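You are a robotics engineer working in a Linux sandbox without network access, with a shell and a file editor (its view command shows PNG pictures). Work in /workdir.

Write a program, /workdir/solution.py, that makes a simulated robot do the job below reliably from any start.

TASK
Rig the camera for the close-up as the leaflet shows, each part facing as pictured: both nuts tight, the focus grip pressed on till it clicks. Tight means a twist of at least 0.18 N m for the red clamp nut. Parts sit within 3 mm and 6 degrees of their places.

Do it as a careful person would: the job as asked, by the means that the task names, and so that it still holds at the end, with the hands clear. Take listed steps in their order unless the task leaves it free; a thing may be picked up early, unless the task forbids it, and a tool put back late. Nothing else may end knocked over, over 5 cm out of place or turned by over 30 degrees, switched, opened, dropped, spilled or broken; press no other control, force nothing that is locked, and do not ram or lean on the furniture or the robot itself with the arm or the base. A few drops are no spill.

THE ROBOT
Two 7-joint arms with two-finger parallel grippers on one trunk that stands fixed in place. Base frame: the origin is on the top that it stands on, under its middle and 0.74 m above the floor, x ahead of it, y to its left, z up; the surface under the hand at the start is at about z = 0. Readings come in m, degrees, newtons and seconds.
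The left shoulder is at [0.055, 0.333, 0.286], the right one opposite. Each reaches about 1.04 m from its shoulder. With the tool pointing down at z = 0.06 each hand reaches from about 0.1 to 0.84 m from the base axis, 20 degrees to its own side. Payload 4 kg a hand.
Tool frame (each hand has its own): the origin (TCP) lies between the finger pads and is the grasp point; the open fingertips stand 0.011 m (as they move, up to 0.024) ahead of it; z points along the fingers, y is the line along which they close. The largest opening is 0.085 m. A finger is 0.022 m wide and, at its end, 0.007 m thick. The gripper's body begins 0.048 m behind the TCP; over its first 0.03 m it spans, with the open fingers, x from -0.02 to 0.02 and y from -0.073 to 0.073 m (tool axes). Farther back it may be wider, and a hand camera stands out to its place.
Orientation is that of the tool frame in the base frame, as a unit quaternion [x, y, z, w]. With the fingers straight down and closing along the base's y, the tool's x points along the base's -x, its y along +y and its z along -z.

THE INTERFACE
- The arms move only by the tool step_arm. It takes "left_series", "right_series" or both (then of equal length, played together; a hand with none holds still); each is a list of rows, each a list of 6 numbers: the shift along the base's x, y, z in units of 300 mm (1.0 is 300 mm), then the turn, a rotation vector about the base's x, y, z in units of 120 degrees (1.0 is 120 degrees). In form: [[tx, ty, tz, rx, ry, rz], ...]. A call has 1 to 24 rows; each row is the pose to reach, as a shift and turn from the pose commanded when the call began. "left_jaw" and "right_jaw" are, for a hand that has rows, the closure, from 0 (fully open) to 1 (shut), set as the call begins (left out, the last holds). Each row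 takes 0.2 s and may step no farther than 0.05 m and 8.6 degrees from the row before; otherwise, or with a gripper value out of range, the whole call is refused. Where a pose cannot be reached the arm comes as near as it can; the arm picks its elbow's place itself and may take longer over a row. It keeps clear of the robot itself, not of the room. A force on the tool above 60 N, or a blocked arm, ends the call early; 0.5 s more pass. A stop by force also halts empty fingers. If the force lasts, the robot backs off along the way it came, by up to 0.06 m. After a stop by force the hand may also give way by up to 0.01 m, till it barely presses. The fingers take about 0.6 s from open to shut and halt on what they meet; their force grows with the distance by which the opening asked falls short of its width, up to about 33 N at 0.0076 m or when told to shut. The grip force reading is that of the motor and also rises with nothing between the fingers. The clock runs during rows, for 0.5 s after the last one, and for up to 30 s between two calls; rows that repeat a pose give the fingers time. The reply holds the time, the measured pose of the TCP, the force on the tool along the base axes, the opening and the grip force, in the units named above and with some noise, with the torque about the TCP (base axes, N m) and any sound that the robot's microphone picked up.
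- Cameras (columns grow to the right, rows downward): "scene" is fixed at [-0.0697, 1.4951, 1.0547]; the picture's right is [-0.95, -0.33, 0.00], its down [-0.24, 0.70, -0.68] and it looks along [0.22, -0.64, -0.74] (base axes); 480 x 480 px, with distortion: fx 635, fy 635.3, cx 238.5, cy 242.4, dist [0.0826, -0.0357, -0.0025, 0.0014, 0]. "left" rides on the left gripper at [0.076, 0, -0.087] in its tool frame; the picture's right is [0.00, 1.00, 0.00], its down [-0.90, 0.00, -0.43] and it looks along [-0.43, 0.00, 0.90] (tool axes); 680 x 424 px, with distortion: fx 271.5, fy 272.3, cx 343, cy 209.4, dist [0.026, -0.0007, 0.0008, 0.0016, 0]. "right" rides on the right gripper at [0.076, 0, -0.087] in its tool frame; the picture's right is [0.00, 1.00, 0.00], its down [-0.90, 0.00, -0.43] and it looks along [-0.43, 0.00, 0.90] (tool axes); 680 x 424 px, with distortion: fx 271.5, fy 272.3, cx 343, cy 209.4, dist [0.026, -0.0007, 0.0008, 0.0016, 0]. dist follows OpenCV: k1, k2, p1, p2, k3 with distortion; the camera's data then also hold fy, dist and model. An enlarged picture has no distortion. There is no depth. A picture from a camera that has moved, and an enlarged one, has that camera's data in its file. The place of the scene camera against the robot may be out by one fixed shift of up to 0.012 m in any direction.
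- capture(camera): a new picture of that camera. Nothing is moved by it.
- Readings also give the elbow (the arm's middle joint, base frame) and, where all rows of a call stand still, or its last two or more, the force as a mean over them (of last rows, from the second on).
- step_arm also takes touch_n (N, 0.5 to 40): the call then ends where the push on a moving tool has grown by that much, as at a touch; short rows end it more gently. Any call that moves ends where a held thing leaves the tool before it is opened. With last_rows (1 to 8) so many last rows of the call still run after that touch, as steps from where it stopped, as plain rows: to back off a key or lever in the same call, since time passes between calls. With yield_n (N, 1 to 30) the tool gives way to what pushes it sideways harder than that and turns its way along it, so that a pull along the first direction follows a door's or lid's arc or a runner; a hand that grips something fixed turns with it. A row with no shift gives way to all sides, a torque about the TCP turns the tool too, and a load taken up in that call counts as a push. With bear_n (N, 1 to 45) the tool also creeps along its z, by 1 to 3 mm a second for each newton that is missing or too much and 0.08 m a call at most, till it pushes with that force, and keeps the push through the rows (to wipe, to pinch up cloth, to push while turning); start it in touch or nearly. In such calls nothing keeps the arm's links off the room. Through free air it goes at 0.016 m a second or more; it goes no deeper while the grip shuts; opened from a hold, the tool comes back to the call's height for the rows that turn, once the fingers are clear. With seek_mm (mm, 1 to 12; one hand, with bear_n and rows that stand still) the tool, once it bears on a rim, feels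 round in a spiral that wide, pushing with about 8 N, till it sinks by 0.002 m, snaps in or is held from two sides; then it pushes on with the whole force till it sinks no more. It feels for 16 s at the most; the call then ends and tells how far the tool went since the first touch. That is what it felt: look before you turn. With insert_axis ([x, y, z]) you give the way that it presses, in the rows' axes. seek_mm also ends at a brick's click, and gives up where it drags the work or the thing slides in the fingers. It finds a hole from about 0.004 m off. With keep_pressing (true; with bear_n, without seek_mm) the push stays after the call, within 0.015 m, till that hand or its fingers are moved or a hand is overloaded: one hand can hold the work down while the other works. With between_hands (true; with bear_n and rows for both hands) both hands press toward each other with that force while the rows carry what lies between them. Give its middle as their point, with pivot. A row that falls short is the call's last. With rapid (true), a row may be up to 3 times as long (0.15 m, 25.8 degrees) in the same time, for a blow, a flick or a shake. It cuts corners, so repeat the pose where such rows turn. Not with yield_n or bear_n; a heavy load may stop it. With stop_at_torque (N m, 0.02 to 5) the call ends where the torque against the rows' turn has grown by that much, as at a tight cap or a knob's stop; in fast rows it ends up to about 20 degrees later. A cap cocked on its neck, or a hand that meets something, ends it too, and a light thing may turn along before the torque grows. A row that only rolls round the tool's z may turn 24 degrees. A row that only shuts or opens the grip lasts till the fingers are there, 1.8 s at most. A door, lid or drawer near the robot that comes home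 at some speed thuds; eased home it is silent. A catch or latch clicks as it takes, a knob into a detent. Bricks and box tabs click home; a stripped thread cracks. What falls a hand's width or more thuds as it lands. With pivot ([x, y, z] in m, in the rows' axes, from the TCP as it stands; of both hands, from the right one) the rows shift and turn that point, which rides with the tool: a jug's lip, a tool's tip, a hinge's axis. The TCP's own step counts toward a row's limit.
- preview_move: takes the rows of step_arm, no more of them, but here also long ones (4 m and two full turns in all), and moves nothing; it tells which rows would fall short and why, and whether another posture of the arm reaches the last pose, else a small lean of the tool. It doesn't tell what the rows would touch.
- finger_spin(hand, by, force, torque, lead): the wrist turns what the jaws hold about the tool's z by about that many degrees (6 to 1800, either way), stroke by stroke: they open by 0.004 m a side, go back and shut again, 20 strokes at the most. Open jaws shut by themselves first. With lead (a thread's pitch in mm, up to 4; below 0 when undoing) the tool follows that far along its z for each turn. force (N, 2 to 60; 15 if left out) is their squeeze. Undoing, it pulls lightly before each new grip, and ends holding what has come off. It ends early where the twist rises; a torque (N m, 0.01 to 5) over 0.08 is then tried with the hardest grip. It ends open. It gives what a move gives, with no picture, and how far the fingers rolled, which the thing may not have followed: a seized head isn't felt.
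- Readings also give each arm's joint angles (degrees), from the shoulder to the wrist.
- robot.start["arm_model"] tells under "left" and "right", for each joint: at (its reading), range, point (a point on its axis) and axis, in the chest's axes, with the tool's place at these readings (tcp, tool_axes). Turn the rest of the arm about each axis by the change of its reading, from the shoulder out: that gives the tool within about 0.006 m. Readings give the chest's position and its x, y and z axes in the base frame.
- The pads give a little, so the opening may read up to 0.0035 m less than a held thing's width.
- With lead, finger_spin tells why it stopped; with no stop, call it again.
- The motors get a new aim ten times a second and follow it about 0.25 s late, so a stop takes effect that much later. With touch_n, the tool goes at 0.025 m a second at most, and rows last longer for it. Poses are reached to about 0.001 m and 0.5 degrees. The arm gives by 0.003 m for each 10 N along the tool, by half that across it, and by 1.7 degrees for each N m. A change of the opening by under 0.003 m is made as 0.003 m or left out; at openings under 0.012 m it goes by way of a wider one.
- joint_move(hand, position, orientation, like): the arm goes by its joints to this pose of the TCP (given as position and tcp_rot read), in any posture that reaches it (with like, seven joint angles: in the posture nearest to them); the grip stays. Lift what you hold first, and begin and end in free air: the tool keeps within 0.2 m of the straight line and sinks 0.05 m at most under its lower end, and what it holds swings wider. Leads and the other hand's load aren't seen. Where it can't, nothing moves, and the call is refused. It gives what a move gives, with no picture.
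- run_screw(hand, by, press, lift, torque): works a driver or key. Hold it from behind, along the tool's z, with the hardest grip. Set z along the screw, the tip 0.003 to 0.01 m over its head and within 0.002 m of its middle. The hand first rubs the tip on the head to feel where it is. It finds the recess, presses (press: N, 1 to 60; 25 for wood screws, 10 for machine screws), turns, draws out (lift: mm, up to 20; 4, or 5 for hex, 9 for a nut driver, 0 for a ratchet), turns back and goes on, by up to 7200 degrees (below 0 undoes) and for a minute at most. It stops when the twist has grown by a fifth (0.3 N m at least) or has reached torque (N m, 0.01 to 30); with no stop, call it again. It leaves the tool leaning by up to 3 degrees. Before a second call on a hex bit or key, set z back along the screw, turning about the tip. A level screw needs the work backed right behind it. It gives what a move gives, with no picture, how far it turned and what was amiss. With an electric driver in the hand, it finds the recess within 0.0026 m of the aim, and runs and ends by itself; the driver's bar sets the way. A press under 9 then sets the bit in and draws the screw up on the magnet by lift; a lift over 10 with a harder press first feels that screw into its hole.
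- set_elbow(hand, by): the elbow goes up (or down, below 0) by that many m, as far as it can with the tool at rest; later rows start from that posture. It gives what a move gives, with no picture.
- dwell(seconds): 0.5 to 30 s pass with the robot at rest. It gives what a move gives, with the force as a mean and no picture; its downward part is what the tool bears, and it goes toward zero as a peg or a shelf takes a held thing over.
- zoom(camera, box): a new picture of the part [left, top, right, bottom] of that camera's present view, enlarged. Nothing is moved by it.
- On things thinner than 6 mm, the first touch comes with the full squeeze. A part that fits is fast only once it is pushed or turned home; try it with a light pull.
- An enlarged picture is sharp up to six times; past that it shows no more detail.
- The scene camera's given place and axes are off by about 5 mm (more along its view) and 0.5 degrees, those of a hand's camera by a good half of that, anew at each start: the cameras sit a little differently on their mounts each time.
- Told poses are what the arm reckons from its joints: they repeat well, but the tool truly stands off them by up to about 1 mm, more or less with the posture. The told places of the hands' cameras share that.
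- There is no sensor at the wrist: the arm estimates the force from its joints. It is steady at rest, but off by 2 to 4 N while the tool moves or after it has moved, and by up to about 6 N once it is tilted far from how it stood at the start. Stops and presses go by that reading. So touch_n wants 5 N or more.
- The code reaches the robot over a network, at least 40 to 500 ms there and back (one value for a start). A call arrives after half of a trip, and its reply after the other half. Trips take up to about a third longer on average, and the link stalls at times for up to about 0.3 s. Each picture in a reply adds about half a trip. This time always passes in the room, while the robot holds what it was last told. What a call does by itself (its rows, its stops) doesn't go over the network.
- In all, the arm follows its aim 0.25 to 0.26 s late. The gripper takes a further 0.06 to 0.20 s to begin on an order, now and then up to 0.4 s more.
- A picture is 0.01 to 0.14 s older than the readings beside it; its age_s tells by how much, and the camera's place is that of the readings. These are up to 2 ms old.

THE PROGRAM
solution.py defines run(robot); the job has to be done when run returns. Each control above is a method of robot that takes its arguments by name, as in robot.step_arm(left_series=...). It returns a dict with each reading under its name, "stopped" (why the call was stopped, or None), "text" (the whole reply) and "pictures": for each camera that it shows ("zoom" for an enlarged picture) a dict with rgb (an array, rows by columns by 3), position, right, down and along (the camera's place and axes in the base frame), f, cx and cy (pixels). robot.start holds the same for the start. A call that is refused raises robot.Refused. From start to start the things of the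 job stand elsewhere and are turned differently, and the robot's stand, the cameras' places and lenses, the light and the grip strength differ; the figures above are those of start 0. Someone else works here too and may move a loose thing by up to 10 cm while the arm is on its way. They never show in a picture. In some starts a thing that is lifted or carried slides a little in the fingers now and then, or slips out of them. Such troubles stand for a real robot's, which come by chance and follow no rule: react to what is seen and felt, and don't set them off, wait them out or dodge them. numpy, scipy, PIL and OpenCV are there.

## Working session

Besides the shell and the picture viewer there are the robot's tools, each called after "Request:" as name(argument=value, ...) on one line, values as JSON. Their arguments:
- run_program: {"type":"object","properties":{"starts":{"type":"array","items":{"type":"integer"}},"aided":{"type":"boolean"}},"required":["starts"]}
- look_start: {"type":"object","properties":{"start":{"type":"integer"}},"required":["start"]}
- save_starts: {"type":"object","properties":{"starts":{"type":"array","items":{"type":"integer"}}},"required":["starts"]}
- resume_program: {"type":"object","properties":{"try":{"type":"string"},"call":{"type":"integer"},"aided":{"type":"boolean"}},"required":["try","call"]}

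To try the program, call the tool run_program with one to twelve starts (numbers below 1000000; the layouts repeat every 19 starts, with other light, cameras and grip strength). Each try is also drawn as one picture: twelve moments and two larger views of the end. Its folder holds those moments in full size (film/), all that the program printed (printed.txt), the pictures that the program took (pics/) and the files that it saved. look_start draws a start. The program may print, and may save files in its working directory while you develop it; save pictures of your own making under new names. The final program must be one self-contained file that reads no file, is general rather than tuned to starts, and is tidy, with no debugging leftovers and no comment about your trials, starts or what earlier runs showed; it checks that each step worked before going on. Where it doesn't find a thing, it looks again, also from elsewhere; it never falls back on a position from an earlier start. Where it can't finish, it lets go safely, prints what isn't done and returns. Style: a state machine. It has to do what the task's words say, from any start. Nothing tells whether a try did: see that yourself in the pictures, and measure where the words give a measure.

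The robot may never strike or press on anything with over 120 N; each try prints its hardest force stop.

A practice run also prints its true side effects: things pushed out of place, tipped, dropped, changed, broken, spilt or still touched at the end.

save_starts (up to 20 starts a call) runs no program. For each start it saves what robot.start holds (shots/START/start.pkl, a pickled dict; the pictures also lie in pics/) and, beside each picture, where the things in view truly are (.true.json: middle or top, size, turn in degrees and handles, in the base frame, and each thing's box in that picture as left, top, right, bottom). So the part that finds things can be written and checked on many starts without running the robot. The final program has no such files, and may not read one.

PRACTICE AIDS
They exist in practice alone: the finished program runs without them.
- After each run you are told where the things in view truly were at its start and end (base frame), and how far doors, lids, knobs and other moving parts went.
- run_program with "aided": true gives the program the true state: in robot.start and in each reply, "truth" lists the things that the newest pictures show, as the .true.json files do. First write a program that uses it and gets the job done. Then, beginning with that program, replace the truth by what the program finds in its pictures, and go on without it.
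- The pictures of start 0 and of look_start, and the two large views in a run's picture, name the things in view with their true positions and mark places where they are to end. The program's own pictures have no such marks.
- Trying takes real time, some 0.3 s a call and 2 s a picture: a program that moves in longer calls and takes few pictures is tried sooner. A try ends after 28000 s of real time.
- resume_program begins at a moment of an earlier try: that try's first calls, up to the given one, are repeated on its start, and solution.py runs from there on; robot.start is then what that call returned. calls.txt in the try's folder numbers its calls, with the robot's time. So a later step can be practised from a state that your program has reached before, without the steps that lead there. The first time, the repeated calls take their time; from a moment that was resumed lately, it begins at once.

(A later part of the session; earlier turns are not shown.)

```bash
cd /workdir; ls; ls w w/src; wc -l w/src/*.py
```

```text
data
pics
runs
shots
solution.py
start0
w
w:
a.png
b.png
base.py
build.sh
exp_survey.py
exp_t.py
fit2.py
fit3.py
fit4.py
fitdims.py
ld.py
models0.py
mont.py
o1.txt
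o2.txt
o3.txt
rect.py
scenes0.png
scenes1.png
src
t_bench.py
t_sweep.py
t_sweep2.py
tri.py

w/src:
10_geometry.py
20_parts.py
30_vision.py
40_bench.py
50_arm.py
  208 w/src/10_geometry.py
  185 w/src/20_parts.py
  347 w/src/30_vision.py
  164 w/src/40_bench.py
  177 w/src/50_arm.py
 1081 total
```

```bash
cd /workdir; cat w/src/10_geometry.py w/src/20_parts.py
```

```text
import math
from dataclasses import dataclass, field
from functools import cached_property, lru_cache

import cv2
import numpy as np
from scipy.spatial import cKDTree
from scipy.spatial.transform import Rotation

MM = 0.001
UP = np.array([0.0, 0.0, 1.0])
DARK, METAL, WHITE, RED, YELLOW, TEAL, PURPLE, GREEN, ORANGE, BLUE, SLATE, HOLE, CHROME, SCREEN = range(14)


# ---------------------------------------------------------------- poses and solids

def pose(x=0.0, y=0.0, z=0.0, yaw=0.0):
    """A 4 x 4 pose: a shift in metres and a turn about z in degrees."""
    c, s = math.cos(math.radians(yaw)), math.sin(math.radians(yaw))
    return np.array([[c, -s, 0, x], [s, c, 0, y], [0, 0, 1, z], [0, 0, 0, 1.0]])


def shift(vector):
    return pose(*vector)


def turn(axis, degrees):
    result = np.eye(4)
    result[:3, :3] = Rotation.from_rotvec(np.asarray(axis, float) * degrees, degrees=True).as_matrix()
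    return result


def inverse(frame):
    result = np.eye(4)
    result[:3, :3] = frame[:3, :3].T
    result[:3, 3] = -frame[:3, :3].T @ frame[:3, 3]
    return result


def apply(frame, points):
    return np.asarray(points) @ frame[:3, :3].T + frame[:3, 3]


def nudged(frame, step):
    """The frame shifted by step[:3] and turned about its own origin by the rotation vector step[3:]."""
    result = frame.copy()
    result[:3, :3] = Rotation.from_rotvec(step[3:6]).as_matrix() @ frame[:3, :3]
    result[:3, 3] += step[:3]
    return result


def difference(start, end):
    """The step with which `nudged` takes start to end."""
    spin = Rotation.from_matrix(end[:3, :3] @ start[:3, :3].T).as_rotvec()
    return np.r_[end[:3, 3] - start[:3, 3], spin]


def apart(first, second):
    """Distance (m) and angle (degrees) between two poses."""
    step = difference(first, second)
    return np.linalg.norm(step[:3]), math.degrees(np.linalg.norm(step[3:]))


def yaw_of(frame):
    return math.degrees(math.atan2(frame[1, 0], frame[0, 0]))


def wrap(degrees):
    return (degrees + 180.0) % 360.0 - 180.0


def unit(vectors):
    return vectors / np.maximum(np.linalg.norm(vectors, axis=-1, keepdims=True), 1e-12)


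def box(x, y, z, tint, taper=(0, 0)):
    """A convex solid as two rings of corners (mm); the taper narrows the top."""
    def ring(height, dx, dy):
        x0, x1, y0, y1 = x[0] + dx, x[1] - dx, y[0] + dy, y[1] - dy
        return [(x0, y0, height), (x1, y0, height), (x1, y1, height), (x0, y1, height)]
    return np.array(ring(z[0], 0, 0), float), np.array(ring(z[1], *taper), float), tint


def drum(axis, middle, radius, span, tint, end_radius=None, sides=24):
    """A cylinder or cone along x (axis 0) or z (axis 2); middle holds the two other coordinates."""
    angles = np.arange(sides) * 2 * math.pi / sides

    def ring(r, at):
        a, b, c = middle[0] + r * np.cos(angles), middle[1] + r * np.sin(angles), np.full(sides, float(at))
        return np.stack([c, a, b] if axis == 0 else [a, b, c], axis=1)
    return ring(radius, span[0]), ring(end_radius or radius, span[1]), tint


def both(half):
    return (-half, half)


class Shape:
    """A rigid thing made of convex solids, in its own frame; its edges are rounded by `fillet` mm."""

    def __init__(self, solids, fillet=0.0):
        self.fillet = fillet * MM
        self.rings = [(low * MM, high * MM) for low, high, _ in solids]
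        normals, offsets, tints, starts, edges, bounds = [], [], [], [], [], []
        for low, high, tint in solids:
            low, high, n, first = low * MM, high * MM, len(low), len(normals)
            corners = np.vstack([low, high])
            faces = [np.array([low[i], low[(i + 1) % n], high[(i + 1) % n], high[i]]) for i in range(n)]
            for face in faces + [low, high]:
                spokes = face - face.mean(0)
                normal = unit(np.cross(spokes, np.roll(spokes, -1, 0)).sum(0) * 1e12)
                normal *= np.sign(normal @ (face.mean(0) - corners.mean(0)))
                normals.append(normal)
                offsets.append(normal @ face.mean(0))
                tints.append(tint)
            for i in range(n):
                j = (i + 1) % n
                edges.append((low[i], high[i], first + (i - 1) % n, first + i, n > 8))
                edges.append((low[i], low[j], first + i, first + n, False))
                edges.append((high[i], high[j], first + i, first + n + 1, False))
            starts.append(first)
            bounds.append((corners.min(0), corners.max(0)))
        self.normals, self.offsets, self.tints = np.array(normals), np.array(offsets), np.array(tints)
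        self.starts, self.bounds = np.array(starts), np.array(bounds)
        self.tails, self.heads, self.left, self.right, self.smooth = (np.array(v) for v in zip(*edges))
        self.low, self.high = self.bounds[:, 0].min(0), self.bounds[:, 1].max(0)
        self.middle = (self.low + self.high) / 2
        self.radius = np.linalg.norm(self.high - self.low) / 2
        self.corners = np.stack(np.meshgrid(*zip(self.low, self.high)), -1).reshape(-1, 3)

    def distance(self, points):
        """A lower bound on each point's distance from the shape, below zero inside it."""
        return np.maximum.reduceat(points @ self.normals.T - self.offsets, self.starts, axis=1).min(1)

    def skin(self, spacing):
        """Points spread over the surface of the solids."""
        points = []
        for low, high in self.rings:
            ring = np.hstack([low, high])
            lengths = np.r_[0, np.cumsum(np.linalg.norm(np.roll(low, -1, 0) - low, axis=1))]
            marks = np.arange(0, lengths[-1], spacing)
            if len(low) <= 8:
                marks = np.r_[marks, lengths[:-1]]
            ring = np.stack([np.interp(marks, lengths, np.r_[column, column[0]]) for column in ring.T], 1)
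            rows = int(np.linalg.norm(high - low, axis=1).max() / spacing) + 2
            points += [ring[:, :3] + (ring[:, 3:] - ring[:, :3]) * t for t in np.linspace(0, 1, rows)]
            for cap in (ring[:, :3], ring[:, 3:]):
                rows = int(np.linalg.norm(cap - cap.mean(0), axis=1).min() / spacing) + 1
                points += [cap.mean(0) + (cap - cap.mean(0)) * t for t in np.arange(rows) / rows]
        points = np.vstack(points)
        return points[np.unique(np.round(points / spacing * 2), axis=0, return_index=True)[1]]

    @cached_property
    def probe(self):
        """Points spread over the faces, away from the edges, for checking colours."""
        random, points = np.random.default_rng(0), []
        for low, high in self.rings:
            after, later = np.roll(low, -1, 0), np.roll(high, -1, 0)
            hubs = [np.tile(ring.mean(0), (len(low), 1)) for ring in (low, high)]
            for a, b, c in ((low, after, high), (after, later, high), (hubs[0], low, after), (hubs[1], high, later)):
                areas = np.linalg.norm(np.cross(b - a, c - a), axis=1) * 90 / self.radius ** 2
                index = np.repeat(np.arange(len(a)), (areas + random.random(len(a))).astype(int))
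                mix = random.dirichlet((1.5, 1.5, 1.5), len(index))
                points.append(a[index] * mix[:, :1] + b[index] * mix[:, 1:2] + c[index] * mix[:, 2:])
        return np.vstack(points)

    def cast(self, eye, rays):
        """For unit rays from the eye: the distance to the first hit (inf if none) and the face hit."""
        depth, face = np.full(len(rays), np.inf), np.zeros(len(rays), int)
        near = np.linalg.norm(np.cross(rays, self.middle - eye), axis=1) < self.radius + MM
        if near.any():
            slope = rays[near] @ self.normals.T
            reach = (self.offsets - self.normals @ eye) / np.where(np.abs(slope) < 1e-9, 1e-9, slope)
            entering = np.where(slope <= -1e-9, reach, -np.inf)
            enter = np.maximum.reduceat(entering, self.starts, axis=1)
            leave = np.minimum.reduceat(np.where(slope > -1e-9, reach, np.inf), self.starts, axis=1)
            enter[(enter > leave) | (enter < 0)] = np.inf
            solid = enter.argmin(1)
            depth[near] = enter.min(1)
            own = np.searchsorted(self.starts, np.arange(len(self.normals)), 'right') - 1 == solid[:, None]
            face[near] = np.where(own, entering, -np.inf).argmax(1)
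        return depth, face

    def outline(self, eye, spacing):
        """Points on the edges that can be seen from the eye, with their directions."""
        facing = self.normals @ eye > self.offsets
        a, b = facing[self.left], facing[self.right]
        chosen = np.flatnonzero(np.where(self.smooth, a != b, a | b) & (self.tints[self.left] < CHROME))
        lengths = np.linalg.norm(self.heads - self.tails, axis=1)[chosen]
        marks = np.arange(spacing / 2, lengths.sum(), spacing)
        index = np.searchsorted(np.cumsum(lengths), marks)
        share = 1 - (np.cumsum(lengths)[index] - marks) / lengths[index]
        edge = chosen[index]
        along = self.heads[edge] - self.tails[edge]
        points = self.tails[edge] + along * share[:, None]
        rays, distance = unit(points - eye), np.linalg.norm(points - eye, axis=1)
        aside = unit(np.cross(along, rays)) * 0.15 * MM
        depth, face = self.cast(eye, np.vstack([rays, unit(points + aside - eye), unit(points - aside - eye)]))
        (own, one, two), (_, face1, face2) = np.minimum(depth, 9).reshape(3, -1), face.reshape(3, -1)
        seam = ((np.abs(one - two) < 2 * MM) & (self.tints[face1] == self.tints[face2])
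                & ((self.normals[face1] * self.normals[face2]).sum(1) > 0.95))
        keep = (own > distance - 0.3 * MM) & ~seam
        left, right = self.normals[self.left[edge]], self.normals[self.right[edge]]
        outward = np.where((a != b)[edge, None], unit(aside), unit(left + right))
        outward *= np.sign((outward * (left + right)).sum(1))[:, None]
        inset = np.maximum((outward * (left + right)).sum(1) - 1, 0) * (np.abs((left * right).sum(1)) < 0.1)
        inset *= self.tints[self.left[edge]] != HOLE
        return (points - outward * (inset * self.fillet)[:, None])[keep], unit(along[keep])


# ---------------------------------------------------------------- the kit (all sizes in mm)
# The sled's x runs from the camera toward the hood; its focus block is on the -y side.

def span(sign, a, b):
    return sorted((sign * a, sign * b))


def tenon(x, y, z):
    return [box(x, y, (z[0], z[1] - 2), METAL), box(x, y, (z[1] - 2, z[1]), METAL, (1.2, 1.2))]


def opening(x, y, top):
    return box(x, y, (top - 1, top + 0.05), HOLE)


def pin(middle, radius, z):
    return [drum(2, middle, radius, (z[0], z[1] - 1), METAL, sides=12),
            drum(2, middle, radius, (z[1] - 1, z[1]), METAL, radius - 1, sides=12)]


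def sled_shape():
    solids = [box(both(154.5), both(50), (0, 15), DARK), box((1, 39), (-85.7, -49), (0, 29.7), DARK),
              *pin((20, -68), 4.1, (29.7, 42.3)), box((26, 40.2), both(12), (15, 53.4), METAL),
              box((62, 98.2), both(19), (15, 37.8), METAL), *tenon((71.9, 88.2), both(12.1), (37.8, 47.2)),
              box((-83.1, -17), both(19), (15, 39.8), METAL), *tenon((-70.2, -29.8), both(8.1), (39.8, 52.3))]
    for end in (-1, 1):
        saddle = span(end, 123, 147.3)
        solids += [box(span(end, 147.3, 154.2), both(50), (15, 45.9), METAL), box(saddle, both(50), (15, 22.3), METAL),
                   *pin((end * STUD, 0), 3, (34.2, 64.2))]
        for y in (both(22), (38, 50), (-50, -38)):
            solids += [box(saddle, y, (22.3, 31.2), METAL), box(saddle, y, (31.2, 34.2), METAL, (0, 1.9))]
    return Shape(solids, 0.7)


def camera_shape():
    solids = [box(both(35), both(29), (0, 71.8), DARK), opening((-31.1, -8.9), both(19.1), 71.8),
              opening((-3.2, 2.1), both(12.6), 71.8), *tenon((14.9, 27.1), both(12.1), (71.8, 81)),
              box((35, 46.1), both(29.1), (4, 9), METAL), box((-28, 8), (-29.05, -28), (45, 65), SCREEN)]
    for side in (-1, 1):
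        solids += [box((35, 46.1), span(side, 25.6, 29.1), (9, 50), METAL),
                   box((39.8, 46.1), span(side, 19.6, 25.6), (9, 50), METAL)]
    return Shape(solids, 0.9)


def floodlight_shape():
    solids = [box(both(14), both(27), (0, 46), TEAL), box((14, 22.8), both(27), (0, 7), TEAL)]
    for side in (-1, 1):
        solids += [box((14, 22.8), span(side, 22.6, 27), (7, 46), TEAL),
                   box((19.2, 22.8), span(side, 19, 22.6), (7, 46), TEAL)]
    return Shape(solids, 0.7)


def lens_shape():
    rings = [(25, -31.1, -28, METAL), (19.1, -28, -20, CHROME), (24, -20, 24, DARK), (24, 24, 27.2, YELLOW),
             (24, 27.2, 32, DARK)]
    return Shape([drum(0, (0, 0), radius, (a, b), tint, sides=32) for radius, a, b, tint in rings])


def card_rack_shape():
    cuts = (-80, -63.6, -56.4, -23.6, -16.4, 17.2, 22.8, 57.2, 62.8, 80)
    return Shape([box(both(80), both(33), (0, 4), SLATE)]
                 + [box(cuts[i:i + 2], both(33), (4, 19.7), SLATE) for i in range(0, 10, 2)], 0.3)


def sloped(foot, top, half, height, tint):
    """A solid whose extent in x changes from foot to top."""
    return box(foot, both(half), (0, 0), tint)[0], box(top, both(half), (height, height), tint)[0], tint


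def trunk_shape():
    pole = drum(2, (0, 0), 19, (110, 0), DARK, sides=8)[0], drum(2, (-170, 0), 24, (800, 0), DARK, sides=8)[0], DARK
    return Shape([drum(2, (0, 0), 46, (0, 55), DARK, sides=12), drum(2, (0, 0), 36, (55, 92), DARK, sides=12),
                  box((-110, 73), both(27), (92, 122), DARK), pole])


def plain(x, y, height, tint, fillet, *extras):
    return Shape([box(both(x / 2), both(y / 2), (0, height), tint), *extras], fillet)


STUD = 134.7
SHAPES = {
    'sled': sled_shape(),
    'rod': Shape([drum(0, (0, 0), 7.4, both(146), DARK)]),
    'clamp': plain(24, 90, 12, METAL, 0.3, drum(2, (0, 0), 3.7, (11, 12.05), HOLE, sides=16)),
    'nut': Shape([drum(2, (0, 0), 8, (0, 5), CHROME, sides=12), drum(2, (0, 0), 14.3, (5, 18.2), RED),
                  drum(2, (0, 0), 3.2, (17, 18.25), HOLE, sides=16)], 0.5),
    'grip': Shape([drum(2, (0, 0), 15.6, (0, 20.4), WHITE)]),
    'camera': camera_shape(),
    'lens': lens_shape(),
    'cartridge': plain(4.1, 24, 36, BLUE, 0.1),
    'battery': plain(21, 37, 50, YELLOW, 0.3),
    'hood': plain(48, 76, 78, DARK, 1.0, *(opening(span(s, 8.3, 15.7), both(31), 78) for s in (-1, 1))),
    'green': plain(6, 60, 85, GREEN, 0.5),
    'orange': plain(6, 60, 85, ORANGE, 0.5),
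    'bar': plain(26, 156, 14, METAL, 0.4, *(solid for y in (-60, 0, 60)
                                            for solid in tenon(both(5), (y - 5, y + 5), (14, 25.2)))),
    'floodlight': floodlight_shape(),
    'microphone': Shape([box(both(12.1), both(12.1), (0, 18), DARK), drum(0, (0, 29), 9, (-30, -4.3), CHROME),
                         drum(0, (0, 29), 12, (-4.3, 28.5), PURPLE), drum(0, (0, 29), 12, (28.5, 34), PURPLE, 8)], 1.3),
    'monitor': plain(68, 22, 52, DARK, 1.6, box(both(30), (-11.05, -10), (5, 47), SCREEN)),
    'diffuser': plain(4.2, 44, 60, WHITE, 0.1),
    'card rack': card_rack_shape(),
    'rod rack': Shape([box(span(end, 92, 108.2), both(40.3), (0, 11.6), SLATE) for end in (-1, 1)]
                      + [box(both(92), both(5.9), (0, 4.2), SLATE)], 0.3),
    'leaflet': Shape([sloped((0, 3), (149, 152), 210, 262, WHITE)]),
    'leaflet stand': Shape([sloped((0, 193), (149, 155), 211, 264, WHITE)]),
    'trunk': trunk_shape(),
    'column': Shape([drum(2, (0, 0), 48, (0, 190), WHITE, sides=16), drum(2, (0, 0), 62, (190, 340), WHITE, sides=16)]),
}


@dataclass(frozen=True)
class Hold:
    """A way to grip a part: closing along its y (across 0) or its x (across 90), with sizes in mm."""
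    across: float
    width: float
    tips: float
    spot: tuple = (0, 0)
    cost: float = 0.0


@dataclass(frozen=True)
class Kind:
    """How a part is told apart and handled; heights are in mm.

    period: its look repeats every so many degrees about z (0 for a round one)
    proof: the least score that counts as having found it
    rest: its origin's height where it lies ready
    guide: how far above its seat the guides begin
    drop: how far above its seat it is let go
    pitch: how far the hand may lean while fitting it
    """
    period: int
    proof: float
    holds: tuple = ()
    rest: float = 0.0
    guide: float = 0.0
    drop: float = 0.0
    pitch: float = 36.0


def card(thickness, width, height, exposed, guide, proof):
    holds = (Hold(90, thickness, height - exposed), Hold(0, width, height - exposed, cost=6))
    return Kind(180, proof, holds, rest=4, guide=guide)


KINDS = {
    'sled': Kind(360, 0.33),
    'card rack': Kind(180, 0.3),
    'rod rack': Kind(180, 0.33),
    'rod': Kind(180, 0.5, (Hold(0, 14.8, -4.5, (-2, 0)),), rest=13.6, guide=24, pitch=24),
    'camera': Kind(360, 0.35, (Hold(0, 58, 42, (-1, 0)), Hold(0, 58, 56, (-1, 0), 0.6), Hold(90, 70, 56, cost=2)), guide=13),
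    'hood': Kind(180, 0.45, (Hold(90, 48, 65), Hold(0, 76, 52, cost=0.4), Hold(90, 48, 45, cost=0.1)), guide=10),
    'lens': Kind(360, 0.35, (Hold(0, 48, -9, (2, 0)),), rest=24.7, guide=60),
    'bar': Kind(180, 0.35, (Hold(90, 26, 3, (0, 27)), Hold(90, 26, 3, (0, -27))), guide=10, pitch=24),
    'floodlight': Kind(360, 0.3, (Hold(0, 54, 22, (1, 0)), Hold(90, 36.8, 26, (4.4, 0), 2)), guide=12, drop=0.7),
    'battery': Kind(180, 0.4, (Hold(0, 37, 35), Hold(90, 21, 30, cost=1)), guide=33),
    'microphone': Kind(360, 0.38, (Hold(0, 24, 9),), guide=12, drop=0.4),
    'monitor': Kind(360, 0.45, (Hold(0, 22, 28), Hold(90, 68, 28, cost=0.6)), guide=12, drop=0.7),
    'clamp': Kind(180, 0.42, (Hold(90, 24, 6, cost=0.1), Hold(90, 24, 2)), guide=27, drop=3.6, pitch=0),
    'grip': Kind(0, 0.42, (Hold(0, 31, 5),), guide=13, pitch=0),
    'nut': Kind(0, 0.4, (Hold(0, 28.6, 6.5),), guide=15, pitch=0),
    'green': card(6, 60, 85, 16, 66, 0.3),
    'orange': card(6, 60, 85, 16, 66, 0.33),
    'cartridge': card(4.1, 24, 36, 11.5, 23, 0.23),
    'diffuser': card(4.2, 44, 60, 16, 40, 0.26),
}
CARDS = ('green', 'orange', 'cartridge', 'diffuser')

# The leaflet's steps in their order: the part, what it sits on, and where in that thing's frame.
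LEAFLET = [
    ('rod', 'sled', (0, 30, 29.8)), ('rod', 'sled', (0, -30, 29.8)),
    ('clamp', 'sled', (-134.5, 0, 37.3)), ('clamp', 'sled', (134.5, 0, 37.3)),
    ('nut', 'sled', (-STUD, 0, 49.3)), ('nut', 'sled', (STUD, 0, 49.3)), ('grip', 'sled', (20, -68, 30)),
    ('camera', 'sled', (-50, 0, 39.8)),
    ('lens', 'camera', (66.9, 0, 37.6)),
    ('cartridge', 'camera', (-0.55, 0, 49.8)), ('battery', 'camera', (-20, 0, 39.8)),
    ('hood', 'sled', (80, 0, 37.8)),
    ('orange', 'hood', (-12, 0, 13)), ('green', 'hood', (12, 0, 13)),
    ('bar', 'camera', (21, 0, 71.8)),
    ('microphone', 'bar', (0, 0, 14)), ('floodlight', 'bar', (0, 60, 14)), ('monitor', 'bar', (0, -60, 14)),
    ('diffuser', 'floodlight', (16.6, 0, 7)),
]
```

```bash
cd /workdir; cat w/src/30_vision.py
```

```text
# ---------------------------------------------------------------- pictures and fitting

HUES = {RED: (2, 14, 0.4), YELLOW: (55, 22, 0.2), TEAL: (182, 16, 0.25), PURPLE: (286, 18, 0.25),
        GREEN: (128, 28, 0.25), ORANGE: (25, 14, 0.4), BLUE: (220, 14, 0.35), SLATE: (214, 16, 0.13)}
ON_TABLE = np.array([0.03, 0.03, 0.0002, 0.001, 0.001, 0.5])
TABLE_POINTS = np.stack(np.meshgrid(np.arange(0, 0.52, 0.012), np.arange(-0.6, 1.1, 0.012), [0]), -1).reshape(-1, 3)


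def ramp(values, zero, one):
    return np.clip((values - zero) / (one - zero), 0, 1)


def likeness(colours, tint):
    """How well colours (rows by columns by 3, relative to the table's grey) suit a tint, from 0 to 1."""
    hue, saturation, value = np.moveaxis(cv2.cvtColor(colours.astype(np.float32), cv2.COLOR_RGB2HSV), -1, 0)
    saturation = saturation * value / (value + 0.1)
    if tint in HUES:
        middle, spread, least = HUES[tint]
        return ramp(np.abs(wrap(hue - middle)), spread * 1.4, spread * 0.7) * ramp(saturation, least * 0.6, least * 1.2)
    if tint == SCREEN:
        return ramp(value, 0.5, 0.8)
    zero, one = {DARK: (0.95, 0.6), HOLE: (0.9, 0.5), METAL: (0.7, 1.3), WHITE: (0.9, 1.3), CHROME: (0, 1.2)}[tint]
    return ramp(value, zero, one) * ramp(saturation, 0.32, 0.18)


def sample(image, pixels):
    return cv2.remap(image, pixels.astype(np.float32), None, cv2.INTER_LINEAR, borderMode=cv2.BORDER_CONSTANT)


def structure(image, blur):
    """The colour structure tensor (xx, xy, yy) of an image, relative to its local brightness."""
    image = cv2.GaussianBlur(image.astype(np.float32), (0, 0), blur)
    level = cv2.blur(cv2.blur(image.mean(2), (15, 15)), (15, 15))[..., None] + 25
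    gx, gy = (cv2.Sobel(image, cv2.CV_32F, dx, 1 - dx) * ((blur + 0.6) / 8) / level for dx in (1, 0))
    third = np.full((1, 3), 1 / 3, np.float32)
    return np.dstack([cv2.transform(product, third) for product in (gx * gx, gx * gy, gy * gy)])


def edge_strength(tensor, nx, ny):
    """How strong an edge with this normal is, less what points the other way."""
    xx, xy, yy = np.moveaxis(tensor, -1, 0)
    across = xx * (nx * nx) + xy * (2 * nx * ny) + yy * (ny * ny)
    return np.sqrt(np.maximum(across, 0)) - 1.5 * np.sqrt(np.maximum(xx + yy - across, 0))


class View:
    """An undistorted picture with its camera's pose (x right, y down, z along the view)."""

    def __init__(self, rgb, frame, f, cx, cy, blockers=()):
        self.rgb, self.frame, self.f, self.centre = rgb, frame, f, np.array([cx, cy])
        self.size = np.array(rgb.shape[1::-1])
        self.blockers = list(blockers)
        self.tensors = {}

    @property
    def eye(self):
        return self.frame[:3, 3]

    @cached_property
    def grey(self):
        """The table's colour in this picture."""
        points = TABLE_POINTS[self.sees(TABLE_POINTS)]
        colours = sample(self.rgb, self.project(points)[None])[0] if len(points) else np.zeros((0, 3))
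        colours = colours[(np.ptp(colours, axis=1) < 0.3 * colours.max(1)) & (colours.min(1) > 70)]
        return np.median(colours, 0).astype(np.float32) if len(colours) > 8 else np.full(3, 150, np.float32)

    @cached_property
    def open_area(self):
        """A coarse mask (one cell for 4 x 4 pixels) of what no blocker hides."""
        pixels = np.stack(np.meshgrid(*(np.arange(1.5, n, 4) for n in self.size)), -1)
        rays, free = self.rays(pixels.reshape(-1, 2)), np.ones(pixels.shape[:2], bool)
        for shape, frame in self.blockers:
            free &= np.isinf(shape.cast(apply(inverse(frame), self.eye), rays @ frame[:3, :3])[0]).reshape(free.shape)
        return cv2.erode(np.float32(free), np.ones((3, 3)), borderValue=0)

    def project(self, points):
        local = (points - self.eye) @ self.frame[:3, :3]
        return local[..., :2] / np.maximum(local[..., 2:], 1e-6) * self.f + self.centre

    def rays(self, pixels):
        local = (np.asarray(pixels, float) - self.centre) / self.f
        return unit(np.concatenate([local, np.ones_like(local[..., :1])], -1) @ self.frame[:3, :3].T)

    def inside(self, pixels, margin=2):
        return ((pixels > margin) & (pixels < self.size - 1 - margin)).all(-1)

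    def sees(self, points, others=()):
        """Which points are in the picture and not behind a blocker or one of the (shape, pose) pairs."""
        seen = self.inside(self.project(points))
        seen[seen] = ~hidden(self.eye, points[seen], self.blockers + list(others))
        return seen

    def tensor(self, blur):
        if blur not in self.tensors:
            self.tensors[blur] = structure(self.rgb, blur)
        return self.tensors[blur]


def hidden(eye, points, solids):
    """Which points lie behind one of the (shape, pose) pairs as seen from the eye."""
    result = np.zeros(len(points), bool)
    if not len(points):
        return result
    rays, distance = unit(points - eye), np.linalg.norm(points - eye, axis=1)
    for shape, frame in solids:
        toward = apply(frame, shape.middle) - eye
        if toward @ toward - (rays @ toward).max() ** 2 < shape.radius ** 2:
            result |= shape.cast(apply(inverse(frame), eye), rays @ frame[:3, :3])[0] < distance - 0.6 * MM
    return result


@dataclass
class Edges:
    """Model edge points in one view and the picture's edges near each; offsets are in metres."""
    view: View
    points: np.ndarray
    normals: np.ndarray
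    offsets: np.ndarray
    weights: np.ndarray
    pixel: float

    @property
    def matched(self):
        tolerance = max(1.2 * self.pixel, 0.45 * MM)
        return np.minimum((self.weights * (np.abs(self.offsets) < tolerance)).max(1) * 2, 1)


def find_edges(view, shape, frame, reach, others=()):
    if not view.inside(view.project(apply(frame, np.vstack([shape.corners, shape.middle]))), -60).any():
        return None
    pixel = np.linalg.norm(apply(frame, shape.middle) - view.eye) / view.f
    points, along = shape.outline(apply(inverse(frame), view.eye), max(2.5 * pixel, shape.radius / 70))
    points, along = apply(frame, points), along @ frame[:3, :3].T
    seen = view.sees(points, others)
    points, along = points[seen], along[seen]
    if not len(points):
        return None
    normals = unit(np.cross(along, points - view.eye))
    pixels = view.project(points)
    tangent = unit(view.project(points + along * MM) - pixels)
    across = tangent[:, ::-1] * [1, -1]
    per_metre = ((view.project(points + normals * MM) - pixels) * across).sum(1) / MM
    blur = 1.6 if reach > 14 * pixel else 0.8
    half = int(min(max(reach / pixel, 4), 90) / blur) + 1
    steps = np.arange(-half, half + 1) * blur
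    line = pixels[:, None] + across[:, None] * steps[None, :, None]
    strength = np.mean([edge_strength(sample(view.tensor(blur), line + tangent[:, None] * k * blur),
                                      across[:, :1], across[:, 1:]) for k in (-2, 0, 2)], axis=0)
    before, at, after = strength[:, :-2], strength[:, 1:-1], strength[:, 2:]
    peak = (at > before) & (at >= after) & (at > 0.006)
    fine = (before - after) / (2 * np.minimum(before - 2 * at + after, -1e-9))
    weights = np.where(peak, at ** 2 / (at ** 2 + 0.03 ** 2) + np.minimum(at, 0.3), 0)
    offsets = (steps[1:-1] + np.where(peak, fine, 0) * blur) / per_metre[:, None]
    best = np.argsort(-weights, axis=1)[:, :6]
    return Edges(view, points, normals, *(np.take_along_axis(v, best, 1) for v in (offsets, weights)), pixel)


def solve_edges(found, slopes, prior_slopes, prior_gaps, reach):
    """The parameter step that lays the model edges on the picture's, matching ever more strictly."""
    slopes = np.vstack(slopes)
    offsets, weights = (np.vstack([getattr(e, key) for e in found]) for key in ('offsets', 'weights'))
    floor = np.concatenate([np.full(len(e.points), max(0.8 * e.pixel, 0.22 * MM)) for e in found])
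    step = np.zeros(slopes.shape[1])
    for spread in np.geomspace(reach / 2, max(reach / 8, 0.2 * MM), 8):
        sigma = np.maximum(spread, floor)
        gaps = offsets - (slopes @ step)[:, None]
        match = weights * np.exp(-0.5 * (gaps / sigma[:, None]) ** 2)
        match /= match.sum(1, keepdims=True) + 0.15
        trust = 1 / (6 * floor) ** 2
        normal = (slopes.T * (match.sum(1) * trust)) @ slopes + prior_slopes.T @ prior_slopes
        step = np.linalg.solve(normal, slopes.T @ ((match * offsets).sum(1) * trust) + prior_slopes.T @ prior_gaps)
    return step


def shrinking(reach):
    """Ever smaller search distances, ending near a millimetre."""
    return np.geomspace(reach, min(reach, 1.2 * MM), 2 + int(math.log2(max(reach / (2 * MM), 1))))


def slopes_about(edges, origin):
    return np.c_[edges.normals, np.cross(edges.points - origin, edges.normals)]


def edges_of(pieces, frame, views, reach, others):
    """The edges of a rigid set of (shape, pose within the frame) pieces, which may hide each other."""
    placed = [(shape, frame @ offset) for shape, offset in pieces]
    found = (find_edges(view, *piece, reach, placed[:i] + placed[i + 1:] + list(others))
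             for view in views for i, piece in enumerate(placed))
    return [edges for edges in found if edges]


def fit(pieces, start, views, reach, slack=ON_TABLE, others=(), axes=np.eye(3)):
    """The pose near `start` that suits the pictures' edges; slack is its freedom along and about the axes."""
    frame, prior = start, np.kron(np.eye(2), axes.T) / np.asarray(slack)[:, None]
    for distance in shrinking(reach):
        found = edges_of(pieces, frame, views, distance, others)
        if found:
            slopes = [slopes_about(e, frame[:3, 3]) for e in found]
            frame = nudged(frame, solve_edges(found, slopes, prior, prior @ difference(frame, start), distance))
    return frame


def calibrate(pieces, frame, views, correction, reach, others=()):
    """Fits a thing on the table and the camera's seat on the hand together, and corrects the views."""
    start = frame
    prior = np.diag(1 / np.r_[ON_TABLE, [2.5 * MM] * 3, [math.radians(0.35)] * 3])
    for distance in [reach, *shrinking(reach), 1.2 * MM]:
        found = edges_of(pieces, frame, views, distance, others)
        if not found:
            break
        slopes = [np.c_[slopes_about(e, frame[:3, 3]),
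                        -slopes_about(e, e.view.eye) @ np.kron(np.eye(2), e.view.frame[:3, :3])] for e in found]
        gaps = np.r_[difference(frame, start), difference(correction, np.eye(4))]
        step = solve_edges(found, slopes, prior, prior @ gaps, distance)
        frame, change = nudged(frame, step[:6]), nudged(np.eye(4), step[6:])
        correction = correction @ change
        for view in views:
            view.frame = view.frame @ change
    return frame, correction


def alone(shape):
    return [(shape, np.eye(4))]


@dataclass
class Verdict:
    """How well pictures bear out a pose: the shares of edges and colours found, and how much was in view."""
    edges: float = 0.0
    colours: float = 0.0
    extent: float = 0.0

    @property
    def score(self):
        return self.edges * (0.3 + 0.7 * self.colours) * self.extent / (self.extent + 0.1)


def judge(shape, frame, views, others=()):
    edges, colours, weights, extent = [], {}, [], 0.0
    skin = apply(frame, shape.probe)
    for view in views:
        found = find_edges(view, shape, frame, MM, others)
        if found is None:
            continue
        rays = unit(skin - view.eye)
        depth, face = shape.cast(apply(inverse(frame), view.eye), rays @ frame[:3, :3])
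        front = np.abs(depth - np.linalg.norm(skin - view.eye, axis=1)) < MM
        seen = front & view.sees(skin, others)
        if not seen.any():
            continue
        share = seen.sum() / front.sum()
        extent += share
        edges.append(found.matched.mean())
        weights.append(share ** 2 / max(found.pixel, MM))
        observed, tints = sample(view.rgb, view.project(skin[seen])[None]) / view.grey, shape.tints[face[seen]]
        for tint in set(tints):
            colours.setdefault(tint, []).append(likeness(observed[:, tints == tint], tint)[0])
    if not edges:
        return Verdict()
    colours = [np.concatenate(values) for values in colours.values()]
    return Verdict(np.average(edges, weights=weights),
                   np.average([c.mean() for c in colours], weights=[len(c) ** 0.5 for c in colours]), extent)


class Sweep:
    """Pictures laid over each other on level planes, where a thing's upper edges coincide at their height."""
    CELL, LAYER, BINS = 2.5 * MM, 4 * MM, 8

    def __init__(self, views, low, high, border=0.09):
        self.views, self.pad = views, int(border / self.CELL) + 2
        self.origin = np.asarray(low[:2]) - self.pad * self.CELL
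        count = ((np.asarray(high[:2]) - low[:2]) / self.CELL).astype(int) + 2 * self.pad
        self.grid = np.stack(np.meshgrid(*(np.arange(n) for n in count)), -1) * self.CELL + self.origin
        self.maps = {}

    def flattened(self, layer):
        """Each view's colours on the plane, with a weight for how well it sees each cell."""
        x, y = self.origin
        for view in self.views:
            plane = np.array([[self.CELL, 0, x], [0, self.CELL, y], [0, 0, layer * self.LAYER]])
            plane[:, 2] -= view.eye
            lens = np.array([[view.f, 0, view.centre[0]], [0, view.f, view.centre[1]], [0, 0, 1]])
            onto = lens @ view.frame[:3, :3].T @ plane
            flags, size = cv2.INTER_LINEAR | cv2.WARP_INVERSE_MAP, self.grid.shape[1::-1]
            coarse = np.array([[0.25, 0, -0.375], [0, 0.25, -0.375], [0, 0, 1]])
            weight = cv2.warpPerspective(view.open_area, coarse @ onto, size, flags=flags)
            offset = np.float32(self.grid - view.eye[:2])
            weight *= (offset @ view.frame[:2, 2] + plane[2, 2] * view.frame[2, 2] > 0)
            weight /= (1 + (offset ** 2).sum(-1) / plane[2, 2] ** 2) ** 1.5
            if weight.any():
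                yield cv2.warpPerspective(view.rgb, onto, size, flags=flags, borderMode=cv2.BORDER_REPLICATE), weight, view

    def prepare(self, layer, tints):
        tints = [tint for tint in tints if (layer, tint) not in self.maps]
        channels = [] if (layer, -1) in self.maps else list(range(-self.BINS, 0))
        if not tints + channels:
            return
        sums = {key: np.zeros(self.grid.shape[:2], np.float32) for key in tints + channels}
        total = np.full(self.grid.shape[:2], 0.1, np.float32)
        for image, weight, view in self.flattened(layer):
            total += weight
            for tint in tints:
                sums[tint] += likeness(image / view.grey, tint) * weight
            tensor = structure(image, 0.6) if channels else None
            for channel in channels:
                angle = channel * math.pi / self.BINS
                strength = np.maximum(edge_strength(tensor, math.cos(angle), math.sin(angle)), 0)
                sums[channel] += strength / (strength + 0.04) * weight
        for key, values in sums.items():
            self.maps[layer, key] = cv2.dilate(values / total, np.ones((3, 3))) if key < 0 else values / total

    def tally(self, points, channels):
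        """For each place of the origin, the mean of the maps under the points."""
        rows, columns = np.array(self.grid.shape[:2]) - 2 * self.pad
        total = np.zeros((rows, columns), np.float32)
        cells = np.clip(np.round(points[:, :2] / self.CELL).astype(int) + self.pad, 0, 2 * self.pad)
        for (i, j), z, channel in zip(cells, points[:, 2], channels):
            total += self.maps[round(z / self.LAYER), channel][j:j + rows, i:i + columns]
        return total / len(points)

    def search(self, shape, resting, period, count):
        """The likeliest poses of a shape in a resting pose whose look repeats every `period` degrees."""
        above = apply(inverse(resting), UP * 6)
        rim, along = shape.outline(above, shape.radius / 12)
        rim, along = apply(resting, rim), along @ resting[:3, :3].T
        rim, along = rim[np.abs(along[:, 2]) < 0.7], along[np.abs(along[:, 2]) < 0.7]
        rays = unit(shape.probe - above)
        depth, face = shape.cast(above, rays)
        top = np.flatnonzero(np.abs(depth - np.linalg.norm(shape.probe - above, axis=1)) < MM)
        top = top[::len(top) // 40 + 1]
        patches, tints = apply(resting, shape.probe[top]), shape.tints[face[top]]
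        for layer in {round(z / self.LAYER) for z in np.r_[rim[:, 2], patches[:, 2]]}:
            self.prepare(layer, set(tints[np.round(patches[:, 2] / self.LAYER) == layer]))
        yaws = np.arange(0, period, min(15, math.degrees(2.2 * self.CELL / shape.radius)))
        best, best_yaw = 0, 0
        for yaw in yaws:
            spin = pose(yaw=yaw)
            bins = np.round((np.arctan2(along[:, 1], along[:, 0]) + math.radians(yaw + 90)) / math.pi * self.BINS)
            scores = (self.tally(apply(spin, rim), bins.astype(int) % self.BINS - self.BINS)
                      * (0.15 + self.tally(apply(spin, patches), tints)))
            best, best_yaw = np.maximum(best, scores), np.where(scores > best, yaw, best_yaw)
        peaks = np.argwhere(best == cv2.dilate(best, np.ones((9, 9))))
        peaks = peaks[np.argsort(-best[tuple(peaks.T)])[:count]]
        return [(float(best[j, i]), pose(*self.grid[j + self.pad, i + self.pad], 0, best_yaw[j, i]) @ resting)
                for j, i in peaks]
```

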